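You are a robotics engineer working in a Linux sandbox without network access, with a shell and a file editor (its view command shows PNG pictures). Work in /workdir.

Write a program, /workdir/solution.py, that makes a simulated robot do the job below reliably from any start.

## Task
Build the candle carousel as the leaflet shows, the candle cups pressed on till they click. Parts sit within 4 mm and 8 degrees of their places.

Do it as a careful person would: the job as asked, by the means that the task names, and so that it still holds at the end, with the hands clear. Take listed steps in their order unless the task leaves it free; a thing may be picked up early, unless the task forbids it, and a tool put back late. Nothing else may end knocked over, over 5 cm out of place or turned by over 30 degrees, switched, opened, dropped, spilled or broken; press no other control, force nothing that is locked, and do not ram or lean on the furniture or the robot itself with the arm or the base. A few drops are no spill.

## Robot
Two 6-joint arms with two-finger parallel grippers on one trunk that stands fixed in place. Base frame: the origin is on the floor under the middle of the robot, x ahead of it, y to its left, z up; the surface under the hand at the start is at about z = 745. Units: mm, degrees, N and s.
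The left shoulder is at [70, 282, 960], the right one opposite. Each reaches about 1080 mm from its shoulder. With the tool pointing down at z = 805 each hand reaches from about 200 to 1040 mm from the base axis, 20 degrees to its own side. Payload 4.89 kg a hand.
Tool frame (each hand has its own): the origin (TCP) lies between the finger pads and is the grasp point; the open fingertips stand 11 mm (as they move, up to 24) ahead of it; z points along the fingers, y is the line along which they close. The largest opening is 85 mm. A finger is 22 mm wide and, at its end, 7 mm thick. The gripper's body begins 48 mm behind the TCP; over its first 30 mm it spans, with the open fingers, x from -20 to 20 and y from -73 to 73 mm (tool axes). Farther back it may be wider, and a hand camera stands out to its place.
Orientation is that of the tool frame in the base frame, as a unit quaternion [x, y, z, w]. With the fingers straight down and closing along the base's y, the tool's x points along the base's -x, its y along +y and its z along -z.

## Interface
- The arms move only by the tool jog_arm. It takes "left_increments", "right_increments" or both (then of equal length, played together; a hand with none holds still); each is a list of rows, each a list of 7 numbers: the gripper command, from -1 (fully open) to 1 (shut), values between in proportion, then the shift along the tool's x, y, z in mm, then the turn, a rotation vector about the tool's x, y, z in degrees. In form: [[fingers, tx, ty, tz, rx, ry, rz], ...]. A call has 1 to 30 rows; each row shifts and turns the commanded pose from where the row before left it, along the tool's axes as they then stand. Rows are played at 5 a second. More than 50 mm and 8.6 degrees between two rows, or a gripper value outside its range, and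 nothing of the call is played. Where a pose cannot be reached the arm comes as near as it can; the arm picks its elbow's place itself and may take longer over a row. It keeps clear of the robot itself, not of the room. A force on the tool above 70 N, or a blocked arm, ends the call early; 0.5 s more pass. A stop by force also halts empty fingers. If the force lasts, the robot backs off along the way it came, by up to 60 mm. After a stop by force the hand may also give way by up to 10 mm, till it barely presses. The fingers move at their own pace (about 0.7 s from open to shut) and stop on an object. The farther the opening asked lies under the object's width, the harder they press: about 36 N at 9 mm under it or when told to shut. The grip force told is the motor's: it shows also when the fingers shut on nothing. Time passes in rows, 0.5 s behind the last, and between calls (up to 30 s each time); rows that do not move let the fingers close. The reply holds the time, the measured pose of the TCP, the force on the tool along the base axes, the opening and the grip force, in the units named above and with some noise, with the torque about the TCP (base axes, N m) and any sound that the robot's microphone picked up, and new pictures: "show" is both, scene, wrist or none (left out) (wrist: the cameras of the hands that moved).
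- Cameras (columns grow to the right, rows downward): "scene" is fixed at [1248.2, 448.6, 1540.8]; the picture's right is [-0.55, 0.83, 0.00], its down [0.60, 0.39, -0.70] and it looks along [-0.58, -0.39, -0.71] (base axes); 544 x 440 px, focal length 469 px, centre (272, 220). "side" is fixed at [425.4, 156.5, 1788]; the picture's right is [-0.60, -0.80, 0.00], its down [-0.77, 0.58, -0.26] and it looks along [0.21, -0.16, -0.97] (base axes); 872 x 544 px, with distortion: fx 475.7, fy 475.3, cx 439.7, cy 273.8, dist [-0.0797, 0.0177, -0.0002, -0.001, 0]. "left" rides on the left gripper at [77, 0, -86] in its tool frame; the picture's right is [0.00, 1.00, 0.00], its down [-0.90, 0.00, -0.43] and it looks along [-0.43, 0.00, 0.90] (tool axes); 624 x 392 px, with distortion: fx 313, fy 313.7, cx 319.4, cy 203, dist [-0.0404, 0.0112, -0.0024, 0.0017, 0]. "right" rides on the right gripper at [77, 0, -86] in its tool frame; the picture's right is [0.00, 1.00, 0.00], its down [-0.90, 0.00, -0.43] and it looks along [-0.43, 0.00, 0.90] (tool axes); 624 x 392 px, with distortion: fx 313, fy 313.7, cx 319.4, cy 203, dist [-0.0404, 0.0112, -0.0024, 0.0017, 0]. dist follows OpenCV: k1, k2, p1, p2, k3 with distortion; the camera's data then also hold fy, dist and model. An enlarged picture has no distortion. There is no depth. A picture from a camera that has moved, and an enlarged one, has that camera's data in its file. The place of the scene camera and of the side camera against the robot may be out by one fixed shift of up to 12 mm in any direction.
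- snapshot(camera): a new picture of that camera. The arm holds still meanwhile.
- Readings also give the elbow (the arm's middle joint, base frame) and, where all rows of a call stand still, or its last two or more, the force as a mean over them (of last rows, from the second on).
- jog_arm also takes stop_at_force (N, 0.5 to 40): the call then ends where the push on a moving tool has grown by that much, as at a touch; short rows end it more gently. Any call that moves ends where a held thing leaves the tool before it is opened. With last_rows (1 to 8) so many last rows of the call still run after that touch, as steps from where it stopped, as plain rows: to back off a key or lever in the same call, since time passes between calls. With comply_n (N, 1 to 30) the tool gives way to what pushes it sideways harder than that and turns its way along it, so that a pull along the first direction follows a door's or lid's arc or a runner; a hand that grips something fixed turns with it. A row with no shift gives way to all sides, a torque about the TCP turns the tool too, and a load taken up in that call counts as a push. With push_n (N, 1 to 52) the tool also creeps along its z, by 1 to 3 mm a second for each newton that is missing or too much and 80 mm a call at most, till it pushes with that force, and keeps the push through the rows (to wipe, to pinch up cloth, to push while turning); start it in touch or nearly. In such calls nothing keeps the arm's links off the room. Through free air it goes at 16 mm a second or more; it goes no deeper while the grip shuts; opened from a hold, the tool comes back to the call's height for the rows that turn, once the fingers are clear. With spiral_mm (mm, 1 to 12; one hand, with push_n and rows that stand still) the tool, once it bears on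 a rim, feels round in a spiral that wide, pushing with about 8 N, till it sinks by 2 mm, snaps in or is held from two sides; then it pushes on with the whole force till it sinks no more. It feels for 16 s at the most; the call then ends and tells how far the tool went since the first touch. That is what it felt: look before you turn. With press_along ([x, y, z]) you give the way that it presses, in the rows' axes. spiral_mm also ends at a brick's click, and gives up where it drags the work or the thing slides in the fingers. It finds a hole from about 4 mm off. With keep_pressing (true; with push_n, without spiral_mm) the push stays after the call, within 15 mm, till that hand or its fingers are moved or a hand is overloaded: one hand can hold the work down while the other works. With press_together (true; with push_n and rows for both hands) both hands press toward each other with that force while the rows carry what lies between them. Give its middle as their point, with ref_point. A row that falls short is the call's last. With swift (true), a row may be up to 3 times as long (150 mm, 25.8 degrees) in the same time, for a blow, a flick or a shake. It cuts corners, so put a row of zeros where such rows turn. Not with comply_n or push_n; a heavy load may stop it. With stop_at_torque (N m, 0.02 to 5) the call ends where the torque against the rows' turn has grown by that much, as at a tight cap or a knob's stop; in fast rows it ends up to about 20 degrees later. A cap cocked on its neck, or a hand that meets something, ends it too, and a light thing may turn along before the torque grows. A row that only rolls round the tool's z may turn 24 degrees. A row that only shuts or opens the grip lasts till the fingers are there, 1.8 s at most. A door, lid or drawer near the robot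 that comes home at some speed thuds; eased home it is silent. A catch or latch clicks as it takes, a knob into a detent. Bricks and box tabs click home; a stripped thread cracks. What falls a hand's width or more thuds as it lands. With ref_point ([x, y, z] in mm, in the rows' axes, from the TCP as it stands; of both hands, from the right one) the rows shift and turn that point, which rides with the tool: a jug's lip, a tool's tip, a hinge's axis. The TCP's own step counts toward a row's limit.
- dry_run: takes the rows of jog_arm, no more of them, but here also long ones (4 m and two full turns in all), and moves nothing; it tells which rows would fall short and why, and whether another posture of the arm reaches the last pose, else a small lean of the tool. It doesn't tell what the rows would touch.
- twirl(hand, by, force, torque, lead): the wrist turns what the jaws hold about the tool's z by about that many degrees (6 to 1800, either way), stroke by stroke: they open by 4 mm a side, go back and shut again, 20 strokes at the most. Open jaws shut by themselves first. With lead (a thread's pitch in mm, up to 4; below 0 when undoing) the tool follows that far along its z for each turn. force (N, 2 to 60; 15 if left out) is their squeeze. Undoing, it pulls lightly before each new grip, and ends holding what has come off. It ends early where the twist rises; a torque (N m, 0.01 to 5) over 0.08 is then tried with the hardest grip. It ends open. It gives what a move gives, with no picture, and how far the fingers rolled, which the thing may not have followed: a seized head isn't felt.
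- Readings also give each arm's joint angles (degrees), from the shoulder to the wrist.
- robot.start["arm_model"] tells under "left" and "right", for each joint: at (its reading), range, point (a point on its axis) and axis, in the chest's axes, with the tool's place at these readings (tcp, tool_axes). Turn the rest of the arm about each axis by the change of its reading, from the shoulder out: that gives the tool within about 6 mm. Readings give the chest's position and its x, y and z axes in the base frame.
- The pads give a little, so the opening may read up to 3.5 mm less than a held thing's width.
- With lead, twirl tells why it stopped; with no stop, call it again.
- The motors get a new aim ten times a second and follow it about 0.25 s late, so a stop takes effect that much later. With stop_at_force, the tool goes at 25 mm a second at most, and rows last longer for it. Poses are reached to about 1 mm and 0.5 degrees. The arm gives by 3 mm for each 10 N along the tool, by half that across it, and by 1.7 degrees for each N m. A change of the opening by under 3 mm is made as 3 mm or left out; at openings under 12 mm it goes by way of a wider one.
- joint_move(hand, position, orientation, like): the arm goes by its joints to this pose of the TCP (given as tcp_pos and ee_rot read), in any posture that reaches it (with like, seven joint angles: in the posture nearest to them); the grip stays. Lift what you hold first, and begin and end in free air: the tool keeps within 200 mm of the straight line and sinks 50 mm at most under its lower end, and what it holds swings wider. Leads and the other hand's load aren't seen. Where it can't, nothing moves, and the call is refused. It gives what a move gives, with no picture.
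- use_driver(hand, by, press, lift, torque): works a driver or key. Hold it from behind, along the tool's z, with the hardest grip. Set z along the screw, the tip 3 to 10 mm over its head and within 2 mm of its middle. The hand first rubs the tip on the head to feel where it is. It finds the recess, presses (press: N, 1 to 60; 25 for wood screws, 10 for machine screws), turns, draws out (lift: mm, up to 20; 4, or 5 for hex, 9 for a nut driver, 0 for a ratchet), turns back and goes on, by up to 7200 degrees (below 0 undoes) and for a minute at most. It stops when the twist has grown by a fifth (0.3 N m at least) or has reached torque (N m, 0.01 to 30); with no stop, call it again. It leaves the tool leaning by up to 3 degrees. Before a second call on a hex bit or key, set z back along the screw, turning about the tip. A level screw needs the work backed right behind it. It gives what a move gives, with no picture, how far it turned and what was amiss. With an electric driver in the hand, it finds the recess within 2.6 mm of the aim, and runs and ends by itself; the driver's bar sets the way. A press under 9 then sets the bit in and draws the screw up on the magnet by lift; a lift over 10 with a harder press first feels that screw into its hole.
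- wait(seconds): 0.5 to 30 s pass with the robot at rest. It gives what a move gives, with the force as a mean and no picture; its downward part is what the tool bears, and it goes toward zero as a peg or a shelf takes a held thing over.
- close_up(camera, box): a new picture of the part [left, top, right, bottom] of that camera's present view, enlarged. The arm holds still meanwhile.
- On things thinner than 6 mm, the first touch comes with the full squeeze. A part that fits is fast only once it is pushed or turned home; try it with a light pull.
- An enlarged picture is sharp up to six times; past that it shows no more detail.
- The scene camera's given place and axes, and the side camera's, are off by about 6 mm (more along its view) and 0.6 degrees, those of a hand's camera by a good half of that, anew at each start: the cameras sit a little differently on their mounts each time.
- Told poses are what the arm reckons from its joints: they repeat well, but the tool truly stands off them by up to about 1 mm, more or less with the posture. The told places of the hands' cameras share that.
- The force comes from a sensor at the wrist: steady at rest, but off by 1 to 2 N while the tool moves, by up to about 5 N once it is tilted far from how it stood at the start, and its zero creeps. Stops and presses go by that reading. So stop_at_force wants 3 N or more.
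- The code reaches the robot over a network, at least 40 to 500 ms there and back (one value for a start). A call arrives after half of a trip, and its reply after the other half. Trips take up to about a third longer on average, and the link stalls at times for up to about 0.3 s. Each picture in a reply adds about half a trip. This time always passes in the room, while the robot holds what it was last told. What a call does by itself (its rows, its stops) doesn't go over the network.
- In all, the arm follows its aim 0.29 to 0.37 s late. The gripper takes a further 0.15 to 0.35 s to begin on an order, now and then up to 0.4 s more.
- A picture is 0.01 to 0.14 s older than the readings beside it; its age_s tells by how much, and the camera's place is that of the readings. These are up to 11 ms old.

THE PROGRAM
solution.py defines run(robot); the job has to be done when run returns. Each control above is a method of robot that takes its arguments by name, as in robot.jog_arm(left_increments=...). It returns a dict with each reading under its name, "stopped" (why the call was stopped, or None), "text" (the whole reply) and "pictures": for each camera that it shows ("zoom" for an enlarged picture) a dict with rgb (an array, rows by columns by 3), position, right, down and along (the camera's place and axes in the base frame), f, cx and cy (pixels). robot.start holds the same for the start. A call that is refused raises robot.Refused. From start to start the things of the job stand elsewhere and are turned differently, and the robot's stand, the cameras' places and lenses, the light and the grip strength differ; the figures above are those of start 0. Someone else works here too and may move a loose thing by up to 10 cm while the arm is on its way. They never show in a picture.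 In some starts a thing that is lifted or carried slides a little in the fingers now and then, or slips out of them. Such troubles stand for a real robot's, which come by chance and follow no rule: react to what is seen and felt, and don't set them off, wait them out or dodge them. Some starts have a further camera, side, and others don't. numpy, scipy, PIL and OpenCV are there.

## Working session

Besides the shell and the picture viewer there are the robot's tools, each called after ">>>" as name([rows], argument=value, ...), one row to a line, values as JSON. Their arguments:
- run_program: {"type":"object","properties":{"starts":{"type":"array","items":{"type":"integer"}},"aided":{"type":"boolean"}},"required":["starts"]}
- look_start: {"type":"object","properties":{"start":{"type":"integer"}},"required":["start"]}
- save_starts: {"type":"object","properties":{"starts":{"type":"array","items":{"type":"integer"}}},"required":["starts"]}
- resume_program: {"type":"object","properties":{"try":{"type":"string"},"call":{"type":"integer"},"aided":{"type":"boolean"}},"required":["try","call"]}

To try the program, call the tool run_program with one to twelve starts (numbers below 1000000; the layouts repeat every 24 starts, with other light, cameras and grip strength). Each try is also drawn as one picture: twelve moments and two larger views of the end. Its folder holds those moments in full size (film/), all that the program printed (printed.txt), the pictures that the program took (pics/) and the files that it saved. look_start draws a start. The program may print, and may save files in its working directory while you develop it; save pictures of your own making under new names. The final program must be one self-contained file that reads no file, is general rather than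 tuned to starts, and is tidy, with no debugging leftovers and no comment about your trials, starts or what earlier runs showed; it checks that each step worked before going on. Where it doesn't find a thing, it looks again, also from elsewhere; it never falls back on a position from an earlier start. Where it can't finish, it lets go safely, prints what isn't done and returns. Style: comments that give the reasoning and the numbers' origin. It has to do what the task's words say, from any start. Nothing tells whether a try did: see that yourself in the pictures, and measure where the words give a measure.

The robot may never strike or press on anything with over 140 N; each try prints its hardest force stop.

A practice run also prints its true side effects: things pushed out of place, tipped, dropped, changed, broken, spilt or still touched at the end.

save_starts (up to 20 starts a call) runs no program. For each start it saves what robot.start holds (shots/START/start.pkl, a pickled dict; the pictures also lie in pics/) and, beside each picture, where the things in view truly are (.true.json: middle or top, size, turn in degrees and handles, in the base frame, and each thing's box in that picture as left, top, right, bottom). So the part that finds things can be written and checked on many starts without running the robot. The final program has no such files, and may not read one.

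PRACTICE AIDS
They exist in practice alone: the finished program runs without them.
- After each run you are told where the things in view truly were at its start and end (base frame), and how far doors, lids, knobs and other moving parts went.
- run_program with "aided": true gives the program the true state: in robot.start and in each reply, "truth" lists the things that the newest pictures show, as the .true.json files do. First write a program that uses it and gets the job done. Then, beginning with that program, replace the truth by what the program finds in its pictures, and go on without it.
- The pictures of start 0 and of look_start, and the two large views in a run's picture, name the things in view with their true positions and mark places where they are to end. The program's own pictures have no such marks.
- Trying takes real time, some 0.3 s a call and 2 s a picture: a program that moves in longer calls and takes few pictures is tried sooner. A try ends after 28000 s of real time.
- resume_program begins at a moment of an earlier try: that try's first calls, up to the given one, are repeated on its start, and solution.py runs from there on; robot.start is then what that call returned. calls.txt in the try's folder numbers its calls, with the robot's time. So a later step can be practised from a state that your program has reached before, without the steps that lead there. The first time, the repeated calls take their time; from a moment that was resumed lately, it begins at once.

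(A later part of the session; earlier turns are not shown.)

View /workdir/runs/037_start2411/film.png

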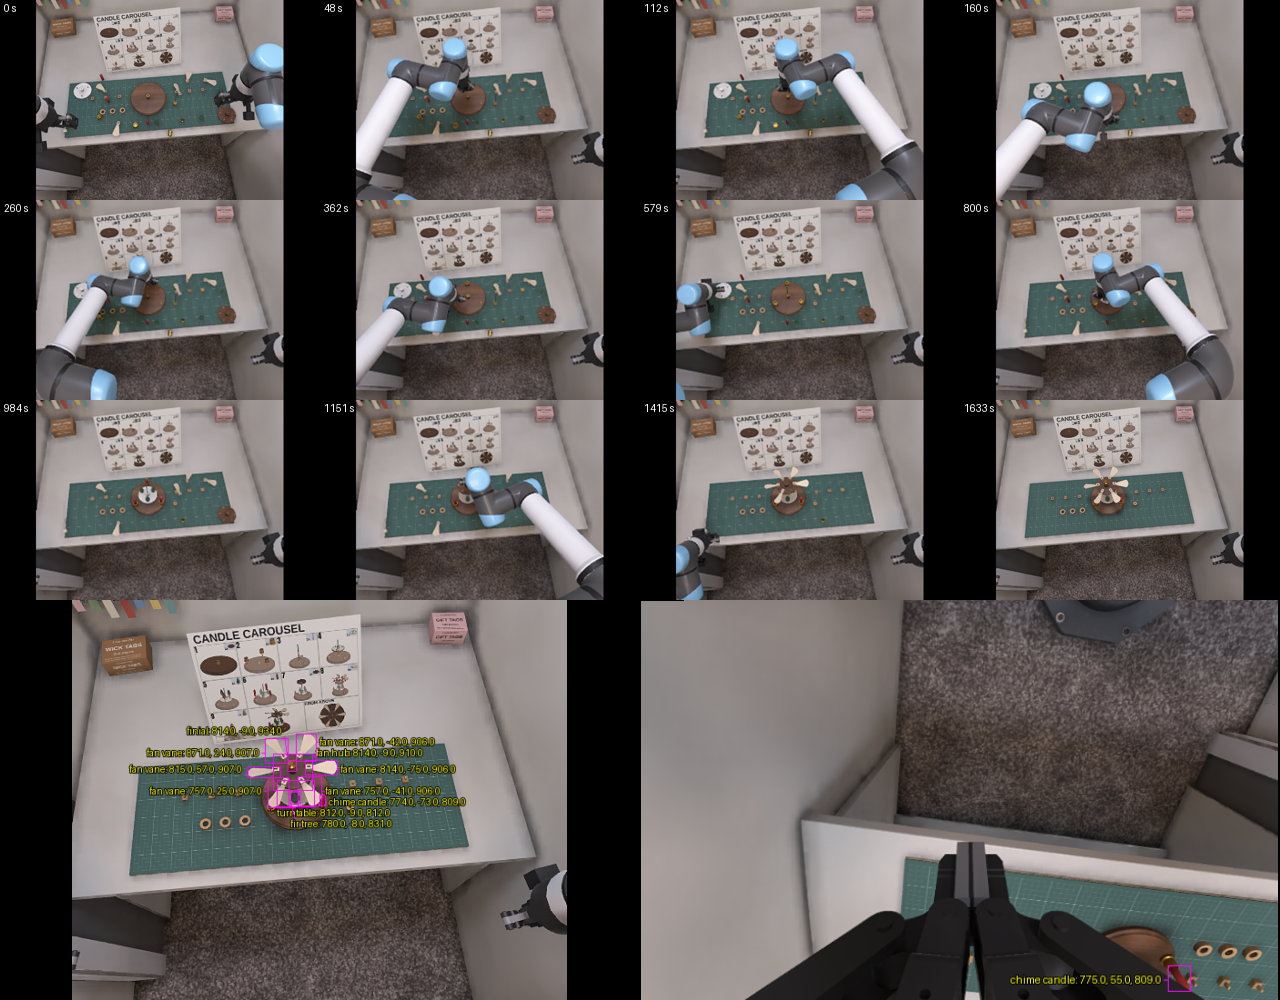

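```bash
cd /workdir && cat src/a_base.py src/b_shapes.py src/c_parts.py
```

```text
import functools
import itertools

import cv2
import numpy as np
from numpy.linalg import inv
from scipy.spatial import ConvexHull
from scipy.spatial.transform import Rotation

X, Y, Z = np.eye(3)


# ---------------------------------------------------------------------------------------------
# Poses: 4 x 4 matrices, in mm. Angles are in degrees unless a comment says otherwise.
# ---------------------------------------------------------------------------------------------

def norm(v):
    return np.sqrt(np.sum(np.square(v), -1))


def unit(v):
    v = np.asarray(v, float)
    return v / np.maximum(norm(v), 1e-9)[..., None]


def pose(rot=np.eye(3), at=(0, 0, 0)):
    t = np.eye(4)
    t[:3, :3], t[:3, 3] = rot, at
    return t


def shift(v):
    return pose(at=v)


def turn(axis, angle):
    """The pose that turns about an axis through the origin."""
    return pose(cv2.Rodrigues(unit(axis) * np.radians(angle))[0])


def move(t, points):
    return np.asarray(points, float) @ t[:3, :3].T + t[:3, 3]


def move_each(poses, points):
    """The points as each of a stack of poses moves them."""
    return points @ poses[:, :3, :3].transpose(0, 2, 1) + poses[:, None, :3, 3]


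def turn_about(point, axis, angle):
    return shift(point) @ turn(axis, angle) @ shift(-np.asarray(point, float))


def rotvec(rot):
    """Rotation vector, in radians."""
    return Rotation.from_matrix(rot[..., :3, :3]).as_rotvec()


def angle_between(a, b):
    return np.degrees(np.arccos(np.clip(np.sum(unit(a) * unit(b), -1), -1, 1)))


def swing(a, b):
    """The smallest turn that takes direction a to direction b."""
    axis = np.cross(a, b)
    if norm(axis) < 1e-9:
        axis = np.cross(a, X if abs(unit(a)[0]) < 0.9 else Y)
    return turn(axis, angle_between(a, b))


def heading(v):
    return np.degrees(np.arctan2(v[..., 1], v[..., 0]))


def wrap(angle, period=360.0):
    return (angle + period / 2) % period - period / 2


def ring(radius, angle, z=0.0):
    a = np.radians(angle)
    return np.stack(np.broadcast_arrays(radius * np.cos(a), radius * np.sin(a), z), -1).astype(float)


def skew(v):
    return np.cross(np.eye(3), v)


def nudged(t, step, pivot):
    """Pose t, shifted by step[:3] and turned by step[3:] (radians) about a pivot."""
    rot = cv2.Rodrigues(np.asarray(step[3:], float))[0]
    return pose(rot @ t[:3, :3], rot @ (t[:3, 3] - pivot) + pivot + step[:3])


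def offset(t, ref, point=(0, 0, 0)):
    """How far pose t stands off ref: the shift of one of its points, then the turn in radians."""
    return np.r_[move(t, point) - move(ref, point), rotvec(t[:3, :3] @ ref[:3, :3].T)]


# ---------------------------------------------------------------------------------------------
# Shapes: what is needed of a rigid thing to find it in a picture and to keep clear of it.
# ---------------------------------------------------------------------------------------------

class Shape:
    """A union of convex solids.

    solids: for each, rows (outward normal, distance from the origin), with the name of its colour in coats.
    edges:  rows (point, tangent, the normals of the two faces that meet there, 1 if it is a crease,
            the radius if they are strips of one curved face). With no crease it shows only on the outline.
    skin:   rows (point, normal) spread over the surface, with the name of its colour in paint.
    """

    def __init__(self, solids, coats, edges, skin, paint):
        self.solids, self.coats, self.edges, self.skin, self.paint = solids, np.array(coats), edges, skin, paint
        self.planes = np.vstack(solids)
        self.starts = np.cumsum([0] + [len(s) for s in solids[:-1]])
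        self.points = np.vstack([edges[edges[:, 12] > 0, :3], skin[:, :3]])
        self.corners = self.points[ConvexHull(self.points).vertices]
        self.low, self.high = self.points.min(0), self.points.max(0)
        self.middle = (self.low + self.high) / 2
        self.radius = norm(self.corners - self.middle).max()

    def __add__(self, other):
        return Shape(self.solids + other.solids, np.r_[self.coats, other.coats], np.vstack([self.edges, other.edges]),
                     np.vstack([self.skin, other.skin]), np.r_[self.paint, other.paint])

    def placed(self, t):
        rot = t[:3, :3].T
        solids = [np.c_[s[:, :3] @ rot, s[:, 3] + s[:, :3] @ rot @ t[:3, 3]] for s in self.solids]
        e = self.edges
        edges = np.c_[move(t, e[:, :3]), e[:, 3:6] @ rot, e[:, 6:9] @ rot, e[:, 9:12] @ rot, e[:, 12:]]
        return Shape(solids, self.coats, edges, np.c_[move(t, self.skin[:, :3]), self.skin[:, 3:] @ rot], self.paint)

    def distance(self, points):
        """Signed distance from the surface; never too large, a little too small off the corners."""
        heights = self.planes[:, :3] @ points.T - self.planes[:, 3:]
        return np.maximum.reduceat(heights, self.starts).min(0)

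    def nearest(self, groups, cap):
        """For each group of points, the distance of the nearest one, or cap if that is less."""
        group, index = np.nonzero(np.all((groups > self.low - cap) & (groups < self.high + cap), -1))
        least = np.full(len(groups), float(cap))
        if len(group):
            np.minimum.at(least, group, self.distance(groups[group, index]))
        return least

    def hides(self, points, eye, grow=-0.3):
        """Which points have this shape between them and the eye.

        The first 2.5 mm of a ray don't count, so the rim of a bore shows although solids have no bores.
        """
        rays = eye - points
        heights = self.planes[:, :3] @ points.T - self.planes[:, 3:] - grow
        rates = self.planes[:, :3] @ unit(rays).T + 1e-12
        crossing = -heights / rates
        enter = np.maximum.reduceat(np.where(rates < 0, crossing, 2.5), self.starts)
        leave = np.minimum.reduceat(np.where(rates > 0, crossing, norm(rays)), self.starts)
        return (leave > enter).any(0)

    def showing(self, eye):
        """The edges on the outline and the creases between faces turned to the eye.

        Gives their points, their tangents and weights: a crease counts half, as the light may hide it.
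        """
        rays = eye - self.edges[:, :3]
        first = np.einsum("ij,ij->i", rays, self.edges[:, 6:9])
        second = np.einsum("ij,ij->i", rays, self.edges[:, 9:12])
        outline = first * second < 0
        keep = outline | (first > 0) & (self.edges[:, 12] > 0)
        e, first, second, outline = self.edges[keep], first[keep], second[keep], outline[keep]
        # On a curved face the outline runs where the normal is square to the ray, between two strips.
        between = np.where(outline, first / (first - second + 1e-12) - 0.5, 0) * e[:, 13]
        return e[:, :3] + between[:, None] * (e[:, 9:12] - e[:, 6:9]), e[:, 3:6], np.where(outline, 1.0, 0.5)


def along(a, b, step):
    """Points at most a step apart on the line from a to b."""
    n = int(np.ceil(norm(b - a) / step))
    return a + (np.arange(n)[:, None] + 0.5) / n * (b - a)


def edge_rows(points, tangent, first, second, crease, radius=0.0):
    return np.c_[np.hstack(np.broadcast_arrays(points, tangent, first, second)),
                 np.tile([crease, radius], (len(points), 1))]


def lathe(colour, profile, step=1.5):
    """A turned piece. Its profile (radius, height) runs from the bottom, up the outside and in at the top."""
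    profile = np.array(profile, float)
    normals = unit(np.diff(profile, axis=0)[:, ::-1] * [1, -1])
    solids, edges, skin = [], [], []

    def circle(radius, spacing, least):
        n = max(least, int(2 * np.pi * radius / spacing))
        return np.arange(n) * 360 / n

    for a, b, n in zip(profile, profile[1:], normals):
        if b[1] > a[1]:
            sides = ring(n[0], np.arange(0, 360, 15), n[1])
            solids.append(np.vstack([np.c_[sides, np.full(24, n @ a)], [0, 0, -1, -a[1]], [0, 0, 1, b[1]]]))
            az = np.arange(0, 360, 10)
            for r, z in along(a, b, step):
                edges.append(edge_rows(ring(r, az, z), ring(-n[1], az, n[0]),
                                       ring(n[0], az - 5, n[1]), ring(n[0], az + 5, n[1]), 0, r / n[0]))
        if b[1] >= a[1]:
            for r, z in along(a, b, 2 * step):
                az = circle(r, 2 * step, 8)
                skin.append(np.c_[ring(r, az, z), ring(n[0], az, n[1])])
    for (r, z), n1, n2 in zip(profile[1:], normals, normals[1:]):
        az = circle(r, step, 16)
        edges.append(edge_rows(ring(r, az, z), ring(1, az + 90), ring(n1[0], az, n1[1]), ring(n2[0], az, n2[1]),
                               angle_between(n1, n2) > 30))
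    skin = np.vstack(skin)
    return Shape(solids, [colour] * len(solids), np.vstack(edges), skin, np.full(len(skin), colour))


def hull(colour, points, step=1.5):
    """The convex piece that has these corners."""
    points = np.array(points, float)
    h = ConvexHull(points)
    edges, skin = [], []
    for i, (face, others) in enumerate(zip(h.simplices, h.neighbors)):
        normal = h.equations[i, :3]
        for k, j in enumerate(others):
            bend = angle_between(normal, h.equations[j, :3])
            a, b = points[np.delete(face, k)]
            if j > i and bend > 0.5:
                edges.append(edge_rows(along(a, b, step), unit(b - a), normal, h.equations[j, :3], bend > 30))
        a, b, c = points[face]
        n = int(np.ceil(norm(np.cross(b - a, c - a)) / (8 * step * step)))
        # Steps of these two irrational lengths spread any number of points evenly over a square.
        uv = (0.3 + np.arange(n)[:, None] * [0.7549, 0.5698]) % 1
        uv = np.where(uv.sum(1, keepdims=True) > 1, 1 - uv, uv)
        skin.append(np.c_[a + uv @ [b - a, c - a], np.tile(normal, (n, 1))])
    skin = np.vstack(skin)
    planes = np.unique(np.round(h.equations * [1, 1, 1, -1], 5) + 0.0, axis=0)
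    return Shape([planes], [colour], np.vstack(edges), skin, np.full(len(skin), colour))


def corners(*ranges):
    return list(itertools.product(*ranges))


def box(colour, xs, ys, zs, step=1.5):
    return hull(colour, corners(xs, ys, zs), step)


def join(shapes):
    return sum(shapes[1:], shapes[0])


def around(shape, radius, count):
    """Copies of a shape, evenly spaced on a circle; the first stands on the x axis."""
    return join([shape.placed(turn(Z, 360 * k / count) @ shift(radius * X)) for k in range(count)])


# ---------------------------------------------------------------------------------------------
# The kit, the workplace and the gripper. Sizes were measured in enlarged pictures. A part's
# origin is the middle of its underside, as it sits in the carousel, with z up.
# ---------------------------------------------------------------------------------------------

def peg(colour, radius, foot, top):
    return lathe(colour, [(0, foot), (radius, foot), (radius, top - 1), (radius - 1, top), (0, top)])


def tab(foot):
    """The flat peg that takes a vane: 7.5 x 4 mm, 12 high, tapered at the top."""
    return hull("wood", corners((-3.75, 3.75), (-2, 2), (foot, foot + 10))
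                + corners((-2.9, 2.9), (-1.2, 1.2), [foot + 11.6]))


def make_vane(height):
    """A block with an upright slot through it, and at that height a blade along x, pitched by 28 degrees."""
    block = box("beige", (-7.55, 7.55), (-5.58, 5.58), (0, 15))
    rim = np.array([(4.1, 2.1, 0), (-4.1, 2.1, 0), (-4.1, -2.1, 0), (4.1, -2.1, 0)])
    mouths = [edge_rows(along(a, b, 1.0) + z * Z, unit(b - a), normal, normal, 1)
              for z, normal in ((15, Z), (0, -Z)) for a, b in zip(rim, np.roll(rim, 1, 0))]
    block = Shape(block.solids, block.coats, np.vstack([block.edges, *mouths]), block.skin, block.paint)
    outline = [(7.55, 5.2), (53.9, 16.9), (56.8, 16.6), (59.3, 15.1), (63.3, 8.9), (65.3, 2.9)]
    blade = hull("beige", [p for x, y in outline for p in corners([x], (-y, y), (-0.72, 0.72))])
    return block + blade.placed(shift(height * Z) @ turn(X, 28))


PIN_CIRCLE, PEG_CIRCLE, TAB_CIRCLE = 74.0, 33.0, 37.0
BASE_TOP, BUSH_TOP, COLLAR_TOP = 17.9, 39.8, 27.3
SOCKET = [(2.6, 1.4), (4, 0)]  # The chamfered mouth of the hole that goes over a 5 mm peg.

BASE = join([
    lathe("brown", [(0, 0), (93, 0), (93, 10.7), (88, 13.4), (88, BASE_TOP), (0, BASE_TOP)], 3),
    lathe("brass", [(0, BASE_TOP), (8.95, BASE_TOP), (8.95, 38.8), (7.95, BUSH_TOP), (4.1, BUSH_TOP),
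                    (2.7, 38.4), (2.7, BASE_TOP)]),
    around(peg("brass", 2.92, BASE_TOP, 23.8), PIN_CIRCLE, 3)])

SHAPES = {
    "cup": lathe("brass", [(3, 1.4), (4.4, 0), (12.45, 0), (12.45, 4.9), (10.5, 7.05), (10.5, 21), (8.7, 21),
                           (7.25, 19.3), (7.25, 9), (0, 9)]),
    "spindle": lathe("steel", [(0, 0), (1.5, 0), (2.5, 1.5), (2.5, 137), (1, 140), (0, 140)])
    + lathe("brass", [(2.5, 24.2), (7.95, 24.2), (7.95, COLLAR_TOP), (2.5, COLLAR_TOP)]),
    "turntable": lathe("white", [*SOCKET, (46, 0), (46.9, 1), (46.9, 5), (45.9, 6), (9, 6), (9, 23), (8, 24),
                                 (2.6, 24), (2.6, 2)], 2) + around(peg("wood", 2.4, 6, 14.9), PEG_CIRCLE, 3),
    "tree": lathe("wood", [*SOCKET, (8.5, 0), (8.5, 12), (0, 12)])
    + lathe("green", [(8.5, 12), (10.9, 12), (10.9, 20), (8, 24.3), (9.7, 24.9), (5.2, 34.1), (7.1, 34.9),
                      (0.55, 49), (0, 49)]),
    "candle": lathe("red", [(0, 0), (5.9, 0), (6.95, 1.1), (6.95, 45.9), (2.95, 54.9), (0.8, 56), (0, 56)])
    + lathe("white", [(0, 56), (0.8, 56), (0.8, 61.8), (0, 61.8)]),
    "hub": join([lathe("brown", [*SOCKET, (45, 0), (45.85, 0.9), (45.85, 5), (44.9, 6), (9.9, 6), (9.9, 23.5),
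                                 (9.4, 24), (2.4, 24)], 2),
                 peg("brass", 2.4, 24, 32), around(tab(6), TAB_CIRCLE, 6)]),
    "vane": make_vane(8),
    "finial": lathe("brass", [*SOCKET, (8.3, 0), (9, 0.7), (9, 11), (4.65, 14.1), (7.25, 19.2), (0.55, 32), (0, 32)]),
}

KIT = {"cup": 3, "spindle": 1, "turntable": 1, "tree": 3, "candle": 3, "hub": 1, "vane": 6, "finial": 1}
PEG_PERIOD = {"turntable": 120, "hub": 60}

RING = lathe("wood", [(7.3, 0), (14.2, 0), (14.2, 10), (8.3, 10), (7.3, 9), (7.3, 0)])
STAND = box("wood", (-9, 9), (-8, 8), (0, 10)) + tab(10)
HOLDER = lathe("wood", [(0, 0), (9.5, 0), (9.5, 18), (4, 18), (4, 0)])

# The workplace, in the frame of the cutting mat: the origin is the middle of its top, x points away
# from the robot. The empty stands and rings are fixed to the mat; the table stands between two walls.
MAT_THICKNESS = 9.0
TABLE_HEIGHT = 745.0
BASE_ON_MAT = shift([20, 0, 0])
MAT = box("teal", (-150, 150), (-420, 420), (-MAT_THICKNESS, 0), 6)
FIXTURES = ([(RING, shift([-35, y, 0])) for y in (135, 185, 235)]
            + [(STAND, shift([45, side * y, 0])) for side in (-1, 1) for y in (150, 220, 290)]
            + [(HOLDER, shift([-25, -135, 0]))])
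TABLE = box("white", (-195, 700), (-590, 570), (-50, -MAT_THICKNESS), 100)
WALLS = join([box("white", (-1500, 900), (-900, -582), (-800, 1200), 200),
              box("white", (-420, 900), (558, 900), (-800, 1200), 200),
              box("white", (-1500, -420), (650, 900), (-800, 1200), 200)])


def fingertip(opening):
    """How far the fingertips stand ahead of the TCP; they swing on links 57.2 mm long."""
    return -33 + np.sqrt(57.2 ** 2 - (opening / 2 - 5.5) ** 2)


PAD = box("black", (-11, 11), (0, 7.5), (-38, 0), 3)
FINGER = join([PAD, hull("black", corners((-7.5, 7.5), [7.5], (-2, -38)) + corners((-7.5, 7.5), [14], (-6, -38)), 3)])
PALM = join([box("black", (-19.5, 19.5), (-42, 42), (-100, -48), 6),
             lathe("black", [(0, -200), (40, -200), (40, -95), (0, -95)], 8),
             box("black", (66, 98), (-16, 16), (-119, -82), 6),  # the camera
             box("black", (35, 70), (-10, 10), (-122, -95), 6),  # its stalk
             box("black", (-57, -28), (-22, 22), (-123, -84), 6)])


@functools.lru_cache(None)
def fingers(opening):
    """Both fingers with their links, in the tool's frame."""
    y, z = opening / 2, fingertip(opening)
    links = [(y, z - 38), (y + 17, z - 35), (y + 33, z - 44), (y + 33, z - 52),
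             (65 + opening / 12, -68 - opening / 4), (58, -80 - opening / 6), (8, -60)]
    side = FINGER.placed(shift([0, y, z])) + hull("black", [(x, *p) for p in links for x in (-19.5, 19.5)], 4)
    return side + side.placed(turn(Z, 180))


@functools.lru_cache(None)
def gripper(opening):
    return fingers(opening) + PALM
```

```bash
cd /workdir && cat src/d_vision.py src/e_arm.py
```

```text
# ---------------------------------------------------------------------------------------------
# Pictures, and fitting a shape to the edges in them.
# ---------------------------------------------------------------------------------------------

def sample(image, uv):
    """The image at any array of (column, row) places; zero outside."""
    flat = uv.reshape(-1, 2).astype(np.float32)
    count = len(flat)
    flat = np.vstack([flat, np.zeros((256 - count % 256, 2), np.float32)]).reshape(-1, 256, 2)
    values = cv2.remap(image, flat, None, cv2.INTER_LINEAR)
    return values.reshape(-1, *image.shape[2:])[:count].reshape(*uv.shape[:-1], *image.shape[2:])


TONES = np.array([(1 / 3, 1 / 3, 1 / 3), (1, -1, 0), (0, -1, 1)])
BLACK = 12  # added to each colour, so that the grain in dark places doesn't count as hue


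def tones(rgb):
    """Lightness, red against green and blue against green, as logarithms: shade changes only the first."""
    return cv2.transform(np.log(rgb.astype(np.float32) + BLACK), TONES)


def hidden(points, eye, blockers):
    """Which points have one of these shapes, each at its pose, between them and the eye."""
    rays = unit(points - eye)
    covered = np.zeros(len(points), bool)
    for shape, t in blockers:
        middle = move(t, shape.middle) - eye
        near = ~covered & (middle @ middle - (rays @ middle) ** 2 < (shape.radius + 1) ** 2)
        if near.any():
            back = inv(t)
            covered[near] = shape.hides(move(back, points[near]), move(back, eye), 0.5)
    return covered


class View:
    """An enlarged (so undistorted) picture. The camera's pose has x to the right, y down and z ahead."""

    def __init__(self, picture, mount=np.eye(4)):
        axes = np.column_stack([picture["right"], picture["down"], picture["along"]])
        self.told = pose(Rotation.from_matrix(axes).as_matrix(), picture["position"])
        self.camera = self.told @ mount
        self.f, self.centre = picture["f"], np.array([picture["cx"], picture["cy"]])
        self.rgb = picture["rgb"]
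        self.size = np.array(self.rgb.shape[1::-1])
        self.tool, self.blockers = None, []  # for a hand camera: the tool's pose, and the fingers with their load
        self.tint = np.zeros(3)  # the mat's tones, as this camera gives them

    @property
    def eye(self):
        return self.camera[:3, 3]

    def project(self, points):
        q = (points - self.eye) @ self.camera[:3, :3]
        return self.centre + self.f * q[..., :2] / np.maximum(q[..., 2:], 1e-3)

    def rays(self, uv):
        xy = (uv - self.centre) / self.f
        return np.concatenate([xy, np.ones_like(xy[..., :1])], -1) @ self.camera[:3, :3].T

    def at_height(self, uv, z):
        rays = self.rays(np.asarray(uv, float))
        return self.eye + rays * ((z - self.eye[2]) / rays[..., 2:])

    def scale(self, point):
        """Pixels for each mm at that point."""
        return self.f / max(np.dot(point - self.eye, self.camera[:3, 2]), 1.0)

    def sees(self, points, blockers=()):
        """Which points lie in the picture with nothing known in front of them."""
        uv = self.project(points)
        seen = np.all((uv > 2) & (uv < self.size - 3), 1)
        seen[seen] = ~hidden(points[seen], self.eye, [*self.blockers, *blockers])
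        return seen

    @functools.lru_cache(16)
    def slope(self, level):
        """The tones' gradients by column and by row, at a blur of about 2 ** level pixels.

        Lightness counts for less than hue, which plays down shadows and the mat's grid. A step
        of 1 in a tone gives a peak of about 1 at every level. Each colour's change is taken against
        its mean round about, as true logarithms would shift a blurred edge toward its dark side.
        """
        image = self.rgb.astype(np.float32)
        for _ in range(level):
            image = cv2.pyrDown(image)
        image, mean = cv2.GaussianBlur(image, (0, 0), 1), cv2.GaussianBlur(image, (0, 0), 6) + BLACK
        mix = TONES * [[0.8], [1.2], [1.2]]
        return [cv2.transform(cv2.Sobel(image, -1, dx, 1 - dx, scale=0.42) / mean, mix) for dx in (1, 0)]

    def edge_strength(self, uv, normals, level):
        """From 0 to 1: how clear an edge runs across these normals at these places."""
        gx, gy = (sample(g, uv / 2 ** level) for g in self.slope(level))
        nx, ny = normals[..., :1], normals[..., 1:]
        strength = np.maximum(norm(gx * nx + gy * ny) - 1.2 * norm(gy * nx - gx * ny), 0)
        return strength / (strength + 0.1)


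def visible_edges(shape, t, view, blockers=()):
    """The edges that a view shows of a shape at pose t, as rows (point, tangent), and their weights."""
    eye = move(inv(t), view.eye)
    points, tangents, weights = shape.showing(eye)
    index = np.flatnonzero(view.sees(move(t, points), blockers))
    index = index[::len(index) // 800 + 1]
    index = index[~shape.hides(points[index], eye)]
    return np.c_[points, tangents][index], weights[index]


def match_edges(edges, t, view, reach):
    """Looks up to `reach` mm to both sides of each edge for the nearest clear edge in the picture.

    Gives the points, the direction in space in which each was looked for, how far off the edge
    was found (mm) and how clear it is (0 to 1).
    """
    points, tangents = move(t, edges[:, :3]), edges[:, 3:6] @ t[:3, :3].T
    across = unit(np.cross(points - view.eye, tangents))
    uv = view.project(points)
    run = unit(view.project(points + 0.1 * tangents) - uv)
    normals = run[:, ::-1] * [1, -1]
    rate = np.sum((view.project(points + across) - uv) * normals, 1)
    normals, rate = normals * np.sign(rate)[:, None], np.abs(rate) + 1e-6
    span = max(reach * np.median(rate), 3.0)
    level = int(np.clip(np.log2(span / 6), 0, 3))
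    steps = np.linspace(-span, span, 25)
    strength = view.edge_strength(uv[:, None] + steps[:, None] * normals[:, None], normals[:, None], level)
    before, here, after = strength[:, :-2], strength[:, 1:-1], strength[:, 2:]
    merit = np.where((here >= before) & (here > after), here, 0) * np.exp(-2 * (steps[1:-1] / span) ** 2)
    rows, best = np.arange(len(uv)), merit.argmax(1)
    a, b, c = before[rows, best], here[rows, best], after[rows, best]
    found = steps[best + 1] + span / 12 * np.clip(0.5 * (c - a) / np.maximum(2 * b - a - c, 1e-6), -0.5, 0.5)
    return points, across, found / rate, np.where(merit[rows, best] > 0, b, 0)


def edge_terms(edges, weights, t, view, reach, pivot):
    """One view's normal equations for a shift of the shape and a turn about the pivot.

    The errors of neighbouring edge points go together, so a view counts as 25 separate
    measurements at most, each good to 0.15 mm or 0.7 pixels, or less in the coarse rounds.
    """
    if len(edges) < 6:
        return np.zeros((6, 6)), np.zeros(6)
    points, across, miss, clear = match_edges(edges, t, view, reach)
    noise = max(0.15, 0.7 / view.scale(pivot))
    w = weights * clear ** 2 / (1 + (miss / max(reach / 3, noise)) ** 2)
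    w *= min(25 / weights.sum(), 0.3) / max(noise, reach / 8) ** 2
    rows = np.c_[across, np.cross(points - pivot, across)]
    return rows.T @ (rows * w[:, None]), rows.T @ (w * miss)


def belief(shifts, turns, axes=np.eye(4)):
    """The information matrix of a pose that is known to so many mm along, and degrees about, some axes."""
    rot = np.kron(np.eye(2), axes[:3, :3])
    spread = np.r_[np.broadcast_to(shifts, 3), np.radians(np.broadcast_to(turns, 3))]
    return rot @ np.diag(spread ** -2.0) @ rot.T


def fit(shape, guess, views, prior, reach=3.0, blockers=(), pivot=None, start=None):
    """The pose that lays a shape's edges on those in the views; prior tells how sure the guess is."""
    pivot = shape.middle if pivot is None else pivot
    t = guess if start is None else start
    while True:
        showing = [visible_edges(shape, t, view, blockers) for view in views]
        for _ in range(3):
            point = move(t, pivot)
            info, pull = prior.copy(), prior @ offset(guess, t, pivot)
            for view, (edges, weights) in zip(views, showing):
                h, g = edge_terms(edges, weights, t, view, reach, point)
                info, pull = info + h, pull + g
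            t = nudged(t, np.linalg.solve(info, pull), point)
        if reach < 0.7:
            return t
        reach *= 0.6


def support(shape, t, views, blockers=(), slack=0.5):
    """From 0 to 1: how much of a shape's visible edges the views confirm, to within `slack` mm."""
    total = confirmed = 0.0
    for view in views:
        edges, weights = visible_edges(shape, t, view, blockers)
        if len(edges) >= 6:
            within = max(slack, 1.2 / view.scale(move(t, shape.middle)))
            _, _, miss, clear = match_edges(edges, t, view, 2 * within)
            confirmed += np.sum(weights * np.minimum(clear / 0.6, 1) * np.exp(-(miss / within) ** 4))
            total += weights.sum()
    return confirmed / max(total, 10.0)


# ---------------------------------------------------------------------------------------------
# One arm with its gripper and camera.
# ---------------------------------------------------------------------------------------------

BALL = 60.0  # the radius of the balls that stand for the arm's links: that of the forearm's housings


class Kinematics:
    """One arm's joint angles for tool poses, in closed form, from the robot's own arm model.

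    The arm swings about an upright axis; shoulder, elbow and first wrist joint work in one
    upright plane; the last two wrist axes cross in the wrist's centre. Only the posture that the
    arm starts in (elbow up, wrist not flipped) is used.
    """

    def __init__(self, model, chest):
        joints = [0, 1, 3, 4, 5, 6]
        self.at = np.array(model["at"])[joints]
        self.limits = np.array(model["range"])[joints]
        p = move(chest, np.array(model["point"])[joints])
        a = np.array(model["axis"])[joints] @ chest[:3, :3].T
        tool = chest @ pose(np.array(model["tool_axes"]).T, model["tcp"])
        wrist = p[5] + np.dot(p[4] - p[5], a[5]) * a[5]
        self.shoulder = np.array([p[0, 0], p[0, 1], p[1, 2]])
        self.hand = norm(tool[:3, 3] - wrist)
        self.aside = np.dot(wrist - p[0], a[1])
        self.upper = norm(np.cross(p[2] - p[1], a[1]))
        self.fore = norm(np.cross(p[3] - p[2], a[1]))
        self.link = abs(np.dot(wrist - p[3], a[4]))
        self.signs = np.array([np.sign(a[0, 2]), 1, 1, 1, np.sign(np.dot(a[4], np.cross(a[1], Z))),
                               -np.sign(np.dot(a[5], tool[:3, 2]))])
        self.zero = np.zeros(6)
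        self.zero = self.at - self.solve(tool[None])[0][0]

    def solve(self, tools):
        """Joint angles (nan where out of reach) and the centres of balls that cover forearm and wrist."""
        z, x = tools[:, :3, 2], tools[:, :3, 0]
        wrist = tools[:, :3, 3] - self.hand * z
        v = wrist - self.shoulder
        v[norm(v[:, :2]) < 260] = np.nan  # Nearer than this, the arm has to swing too fast to follow.
        with np.errstate(invalid="ignore"):
            azimuth = heading(v) - np.degrees(np.arcsin(self.aside / norm(v[:, :2])))
            out, side = ring(1, azimuth), ring(1, azimuth + 90)
            link = unit(np.cross(z, side))
            joint = wrist - self.link * link
            r, h = np.sum((joint - self.shoulder) * out, 1), joint[:, 2] - self.shoulder[2]
            bend = np.arccos((r * r + h * h - self.upper ** 2 - self.fore ** 2) / (2 * self.upper * self.fore))
        lean = np.arctan2(r, h) - np.arctan2(self.fore * np.sin(bend), self.upper + self.fore * np.cos(bend))
        pitch = np.arctan2(link[:, 2], np.sum(link * out, 1))
        yaw = np.arcsin(np.clip(np.sum(z * side, 1), -1, 1))
        roll = np.arctan2(np.sum(np.cross(link, x) * z, 1), -np.sum(link * x, 1))
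        q = np.column_stack([azimuth, np.degrees([lean, bend, lean + bend + pitch, yaw, roll]).T])
        q = q * self.signs + self.zero
        q[:, 5] = wrap(q[:, 5])
        # The forearm runs 127 mm to one side of the wrist, and so 7 mm short of the shoulder's plane.
        outer = -np.sign(self.aside) * side
        elbow = self.shoulder + self.upper * (np.sin(lean)[:, None] * out + np.cos(lean)[:, None] * Z) - 7 * outer
        balls = [elbow + k * (joint + 127 * outer - elbow) for k in np.linspace(0, 1, 9)]
        balls += [joint + 65 * outer, joint, wrist - 50 * link, wrist]
        return q, np.stack(balls, 1)

    def usable(self, q):
        """Inside the joints' ranges, with the elbow not quite stretched and the wrist not folded."""
        with np.errstate(invalid="ignore"):
            return (np.all((q > self.limits[:, 0] + 3) & (q < self.limits[:, 1] - 3), 1) & (q[:, 2] > 12)
                    & (q[:, 3] > 5) & (np.abs(q[:, 4] - 90) < 72))

    def glide(self, a, b):
        """A straight move in small steps, without a. The last joint turns evenly, so it stays in its range."""
        first, last = self.solve(np.array([a, b]))[0][:, 5]
        turning = abs(last - first) + angle_between(a[:3, 2], b[:3, 2])
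        run = b[:3, 3] - a[:3, 3]
        count = int(np.ceil(max(norm(run) / 13, np.nan_to_num(turning) / 3.5, 1)))
        parts = np.arange(1, count + 1) / count
        path = np.array([pose((swing(a[:3, 2], a[:3, 2] + k * (b[:3, 2] - a[:3, 2])) @ a)[:3, :3], a[:3, 3] + k * run)
                         for k in parts])
        rolls = self.signs[5] * (self.solve(path)[0][:, 5] - first - parts * (last - first))
        return [t @ turn(Z, roll) for t, roll in zip(path, np.nan_to_num(rolls))]


DOWN = pose(np.diag([-1.0, 1.0, -1.0]))  # fingers down, the camera on the robot's side
# The hand camera in the tool's frame, as the robot's description gives it.
CAMERA = pose(np.column_stack([Y, np.cross(unit([-0.431, 0, 0.902]), Y), unit([-0.431, 0, 0.902])]), [77, 0, -86])


def between(a, b, step=40.0, angle=8.0):
    """The poses of a straight, evenly turning move from a to b, without a."""
    spin = rotvec(b[:3, :3] @ a[:3, :3].T)
    run = b[:3, 3] - a[:3, 3]
    n = int(max(1, np.ceil(norm(run) / step), np.ceil(np.degrees(norm(spin)) / angle)))
    return [pose(cv2.Rodrigues(spin * k / n)[0] @ a[:3, :3], a[:3, 3] + run * k / n) for k in range(1, n + 1)]


def thinned(start, path, stride):
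    """As few of a path's poses as keep each row within `stride` mm and 8.3 degrees (the robot allows 50 and 8.6)."""
    rows = [start]
    for here, ahead in zip(path, path[1:]):
        step = offset(ahead, rows[-1])
        if norm(step[:3]) > stride or np.degrees(norm(step[3:])) > 8.3:
            rows += between(rows[-1], here, stride, 8.3)
    return rows[1:] + between(rows[-1], path[-1], stride, 8.3)


def leaning(azimuth, tilt, yaw):
    """The tool pointing down, turned by `yaw` and then tipped by `tilt` toward a compass direction."""
    return turn(ring(1, azimuth - 90), tilt) @ turn(Z, yaw) @ DOWN


def zoom_box(camera, lens, points, margin=1.15):
    """The part of a camera's picture that holds these points; at least a sixth, which is still sharp."""
    q = move(inv(camera), points)
    uv = [lens["cx"], lens["cy"]] + lens["f"] * q[:, :2] / np.maximum(q[:, 2:], 1)
    size = np.array(lens["rgb"].shape[1::-1], float)
    low, high = np.clip(uv.min(0), 0, size), np.clip(uv.max(0), 0, size)
    half = size / 2 * np.clip(np.max(margin * (high - low) / size), 1 / 6, 1)
    middle = np.clip((low + high) / 2, half, size - half)
    return [int(round(v)) for v in (*(middle - half), *(middle + half))]


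class Setback(Exception):
    """Something went otherwise than planned. near: where a part may have gone astray."""

    def __init__(self, text, near=None):
        super().__init__(text)
        self.near = near


class Arm:
    def __init__(self, robot, name):
        self.robot, self.name = robot, name
        start = robot.start
        chest = pose(np.array(start["chest axes"]).T, start["chest position"])
        self.kin = Kinematics(start["arm_model"][name], chest)
        self.lens = start["pictures"][name]
        self.mount = np.eye(4)  # how the camera truly sits, against how it is told to
        self.bias = np.zeros(3)  # added to this arm's told places, so that both arms agree on where things are
        self.tint = np.zeros(3)
        self.read(start)
        self.aim, self.doubt = self.at, np.ones(2)
        self.asked = self.opening
        self.tare = 0.0  # the upward force read in free air just above the work; the sensor's zero drifts
        self.held = None  # the thing in the fingers, and its pose in the tool's frame
        self.grasp = None  # the grasp that it was taken with
        self.narrowest = 0.0  # Shut farther than this, the fingers no longer have that grasp.
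        self.rest = self.at  # where the tool waits while the other arm is at work
        self.balked = []  # tool poses that it has failed to get to
        self.berth = 0.0  # further room to leave round the links, once they have met something
        self.way_out = None  # while the hand is in among things: the pose in free air that it can go straight to

    def read(self, reply):
        def value(key):
            return np.array(reply[f"{self.name}_{key}"], float)
        self.at = pose(Rotation.from_quat(value("ee_rot")).as_matrix(), value("tcp_pos") + self.bias)
        self.force = value("force")
        self.opening = float(value("grip_width"))
        self.stopped = reply.get("stopped")
        self.text = reply.get("text", "")

    def jog(self, path, opening=None, **options):
        """Plays a list of tool poses, one to a row. Tells whether the tool got to the end."""
        if opening is not None:
            self.asked = opening
        grip = float(np.clip(1 - self.asked / 42.5, -1, 1))
        for first in range(0, len(path), 30):
            poses = [self.aim, *path[first:first + 30]]
            steps = [inv(a) @ b for a, b in zip(poses, poses[1:])]
            rows = [[grip, *s[:3, 3].tolist(), *np.degrees(rotvec(s)).tolist()] for s in steps]
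            self.read(self.robot.jog_arm(**{f"{self.name}_increments": rows}, **options))
            self.track(poses[0], poses[-1])
            if self.held and ("left the tool" in self.text or self.opening < self.narrowest):
                self.slipped()
            if self.stopped and "blocked" in self.text:
                self.berth += 10
                raise Setback(f"the {self.name} arm has met something")
            if self.stopped or norm(offset(self.at, poses[-1])[:3]) > 8:
                return False
        return True

    def slipped(self):
        """Finds out whether the load has gone, or has only twisted in the fingers and needs a new grasp."""
        held, self.held = self.held, None
        self.grip(0)
        if self.opening < 1:
            raise Setback(f"a {held[0].kind} has slipped out of the fingers", self.at[:3, 3])
        self.held, self.narrowest, held[0].regrasp = held, 1.0, True
        raise Setback(f"a {held[0].kind} has twisted in the fingers")

    def track(self, begun, sent):
        """Keeps the pose that the robot is commanded to, from which the next rows count.

        The arm settles up to 0.5 mm and 0.25 degrees off that pose, so each reading is only
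        averaged in. After a touch the robot keeps to the rows' line; after any other stop it starts
        anew from the measured pose.
        """
        run = sent[:3, 3] - begun[:3, 3]
        if self.stopped and "row's line" in self.text:
            sent = shift(np.dot(self.at[:3, 3] - sent[:3, 3], unit(run)) * unit(run)) @ sent
            self.doubt[1] += np.degrees(norm(offset(sent, begun)[3:])) ** 2  # The turn was cut short too.
        elif self.stopped or "out of reach" in self.text:
            self.aim, self.doubt = self.at, np.array([0.3, 0.3])
            return
        # Variances in units of a reading's own. A doubt about the axes grows into one about the place.
        self.doubt += [0.05 + self.doubt[1] * (norm(run) / 100) ** 2, 0.02]
        gain = self.doubt / (self.doubt + 1)
        self.aim, self.doubt = nudged(sent, offset(self.at, sent) * np.repeat(gain, 3), sent[:3, 3]), gain

    def go(self, goal, step=40.0, **options):
        return self.jog(between(self.aim, goal, step), **options)

    def creep(self, goal, force=8.0, step=5.0):
        """A slow move that ends at a touch. Tells whether the tool got to the goal."""
        return self.go(goal, step, stop_at_force=force)

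    def withdraw(self):
        """Leaves a tight place the way that was found to be free."""
        goal, self.way_out = self.way_out, None
        if goal is not None and not (self.creep(goal, 15) or self.creep(goal, 25)):
            self.way_out = goal
            raise Setback("the hand is caught on its way out")

    def grip(self, opening):
        """Opens or shuts the fingers and waits for them."""
        self.jog([self.aim] * 3, opening)

    def shyness(self, tools):
        """The cost of going for poses that are much like failed ones. After three failures they are given up."""
        failures = np.zeros(len(tools))
        for t in self.balked:
            failures += norm(move_each(tools, PALM.corners) - move(t, PALM.corners)).max(1) < 60
        return np.where(failures < 3, failures ** 2, np.inf)

    def camera(self, tool):
        return tool @ CAMERA @ self.mount

    def look(self, points=None):
        """A picture of these points, or of all that the camera sees."""
        width, height = self.lens["rgb"].shape[1::-1]
        area = [0, 0, width, height] if points is None else zoom_box(self.camera(self.at), self.lens, points)
        picture = self.robot.close_up(camera=self.name, box=area)["pictures"]["zoom"]
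        view = View({**picture, "position": picture["position"] + self.bias}, self.mount)
        view.tool = view.told @ inv(CAMERA)  # told with more digits than the tool's own reading
        view.tint = self.tint
        view.blockers = [(fingers(round(self.opening)), view.tool)]
        if self.held:
            view.blockers.append((self.held[0].shape, view.tool @ self.held[1]))
        return view
```

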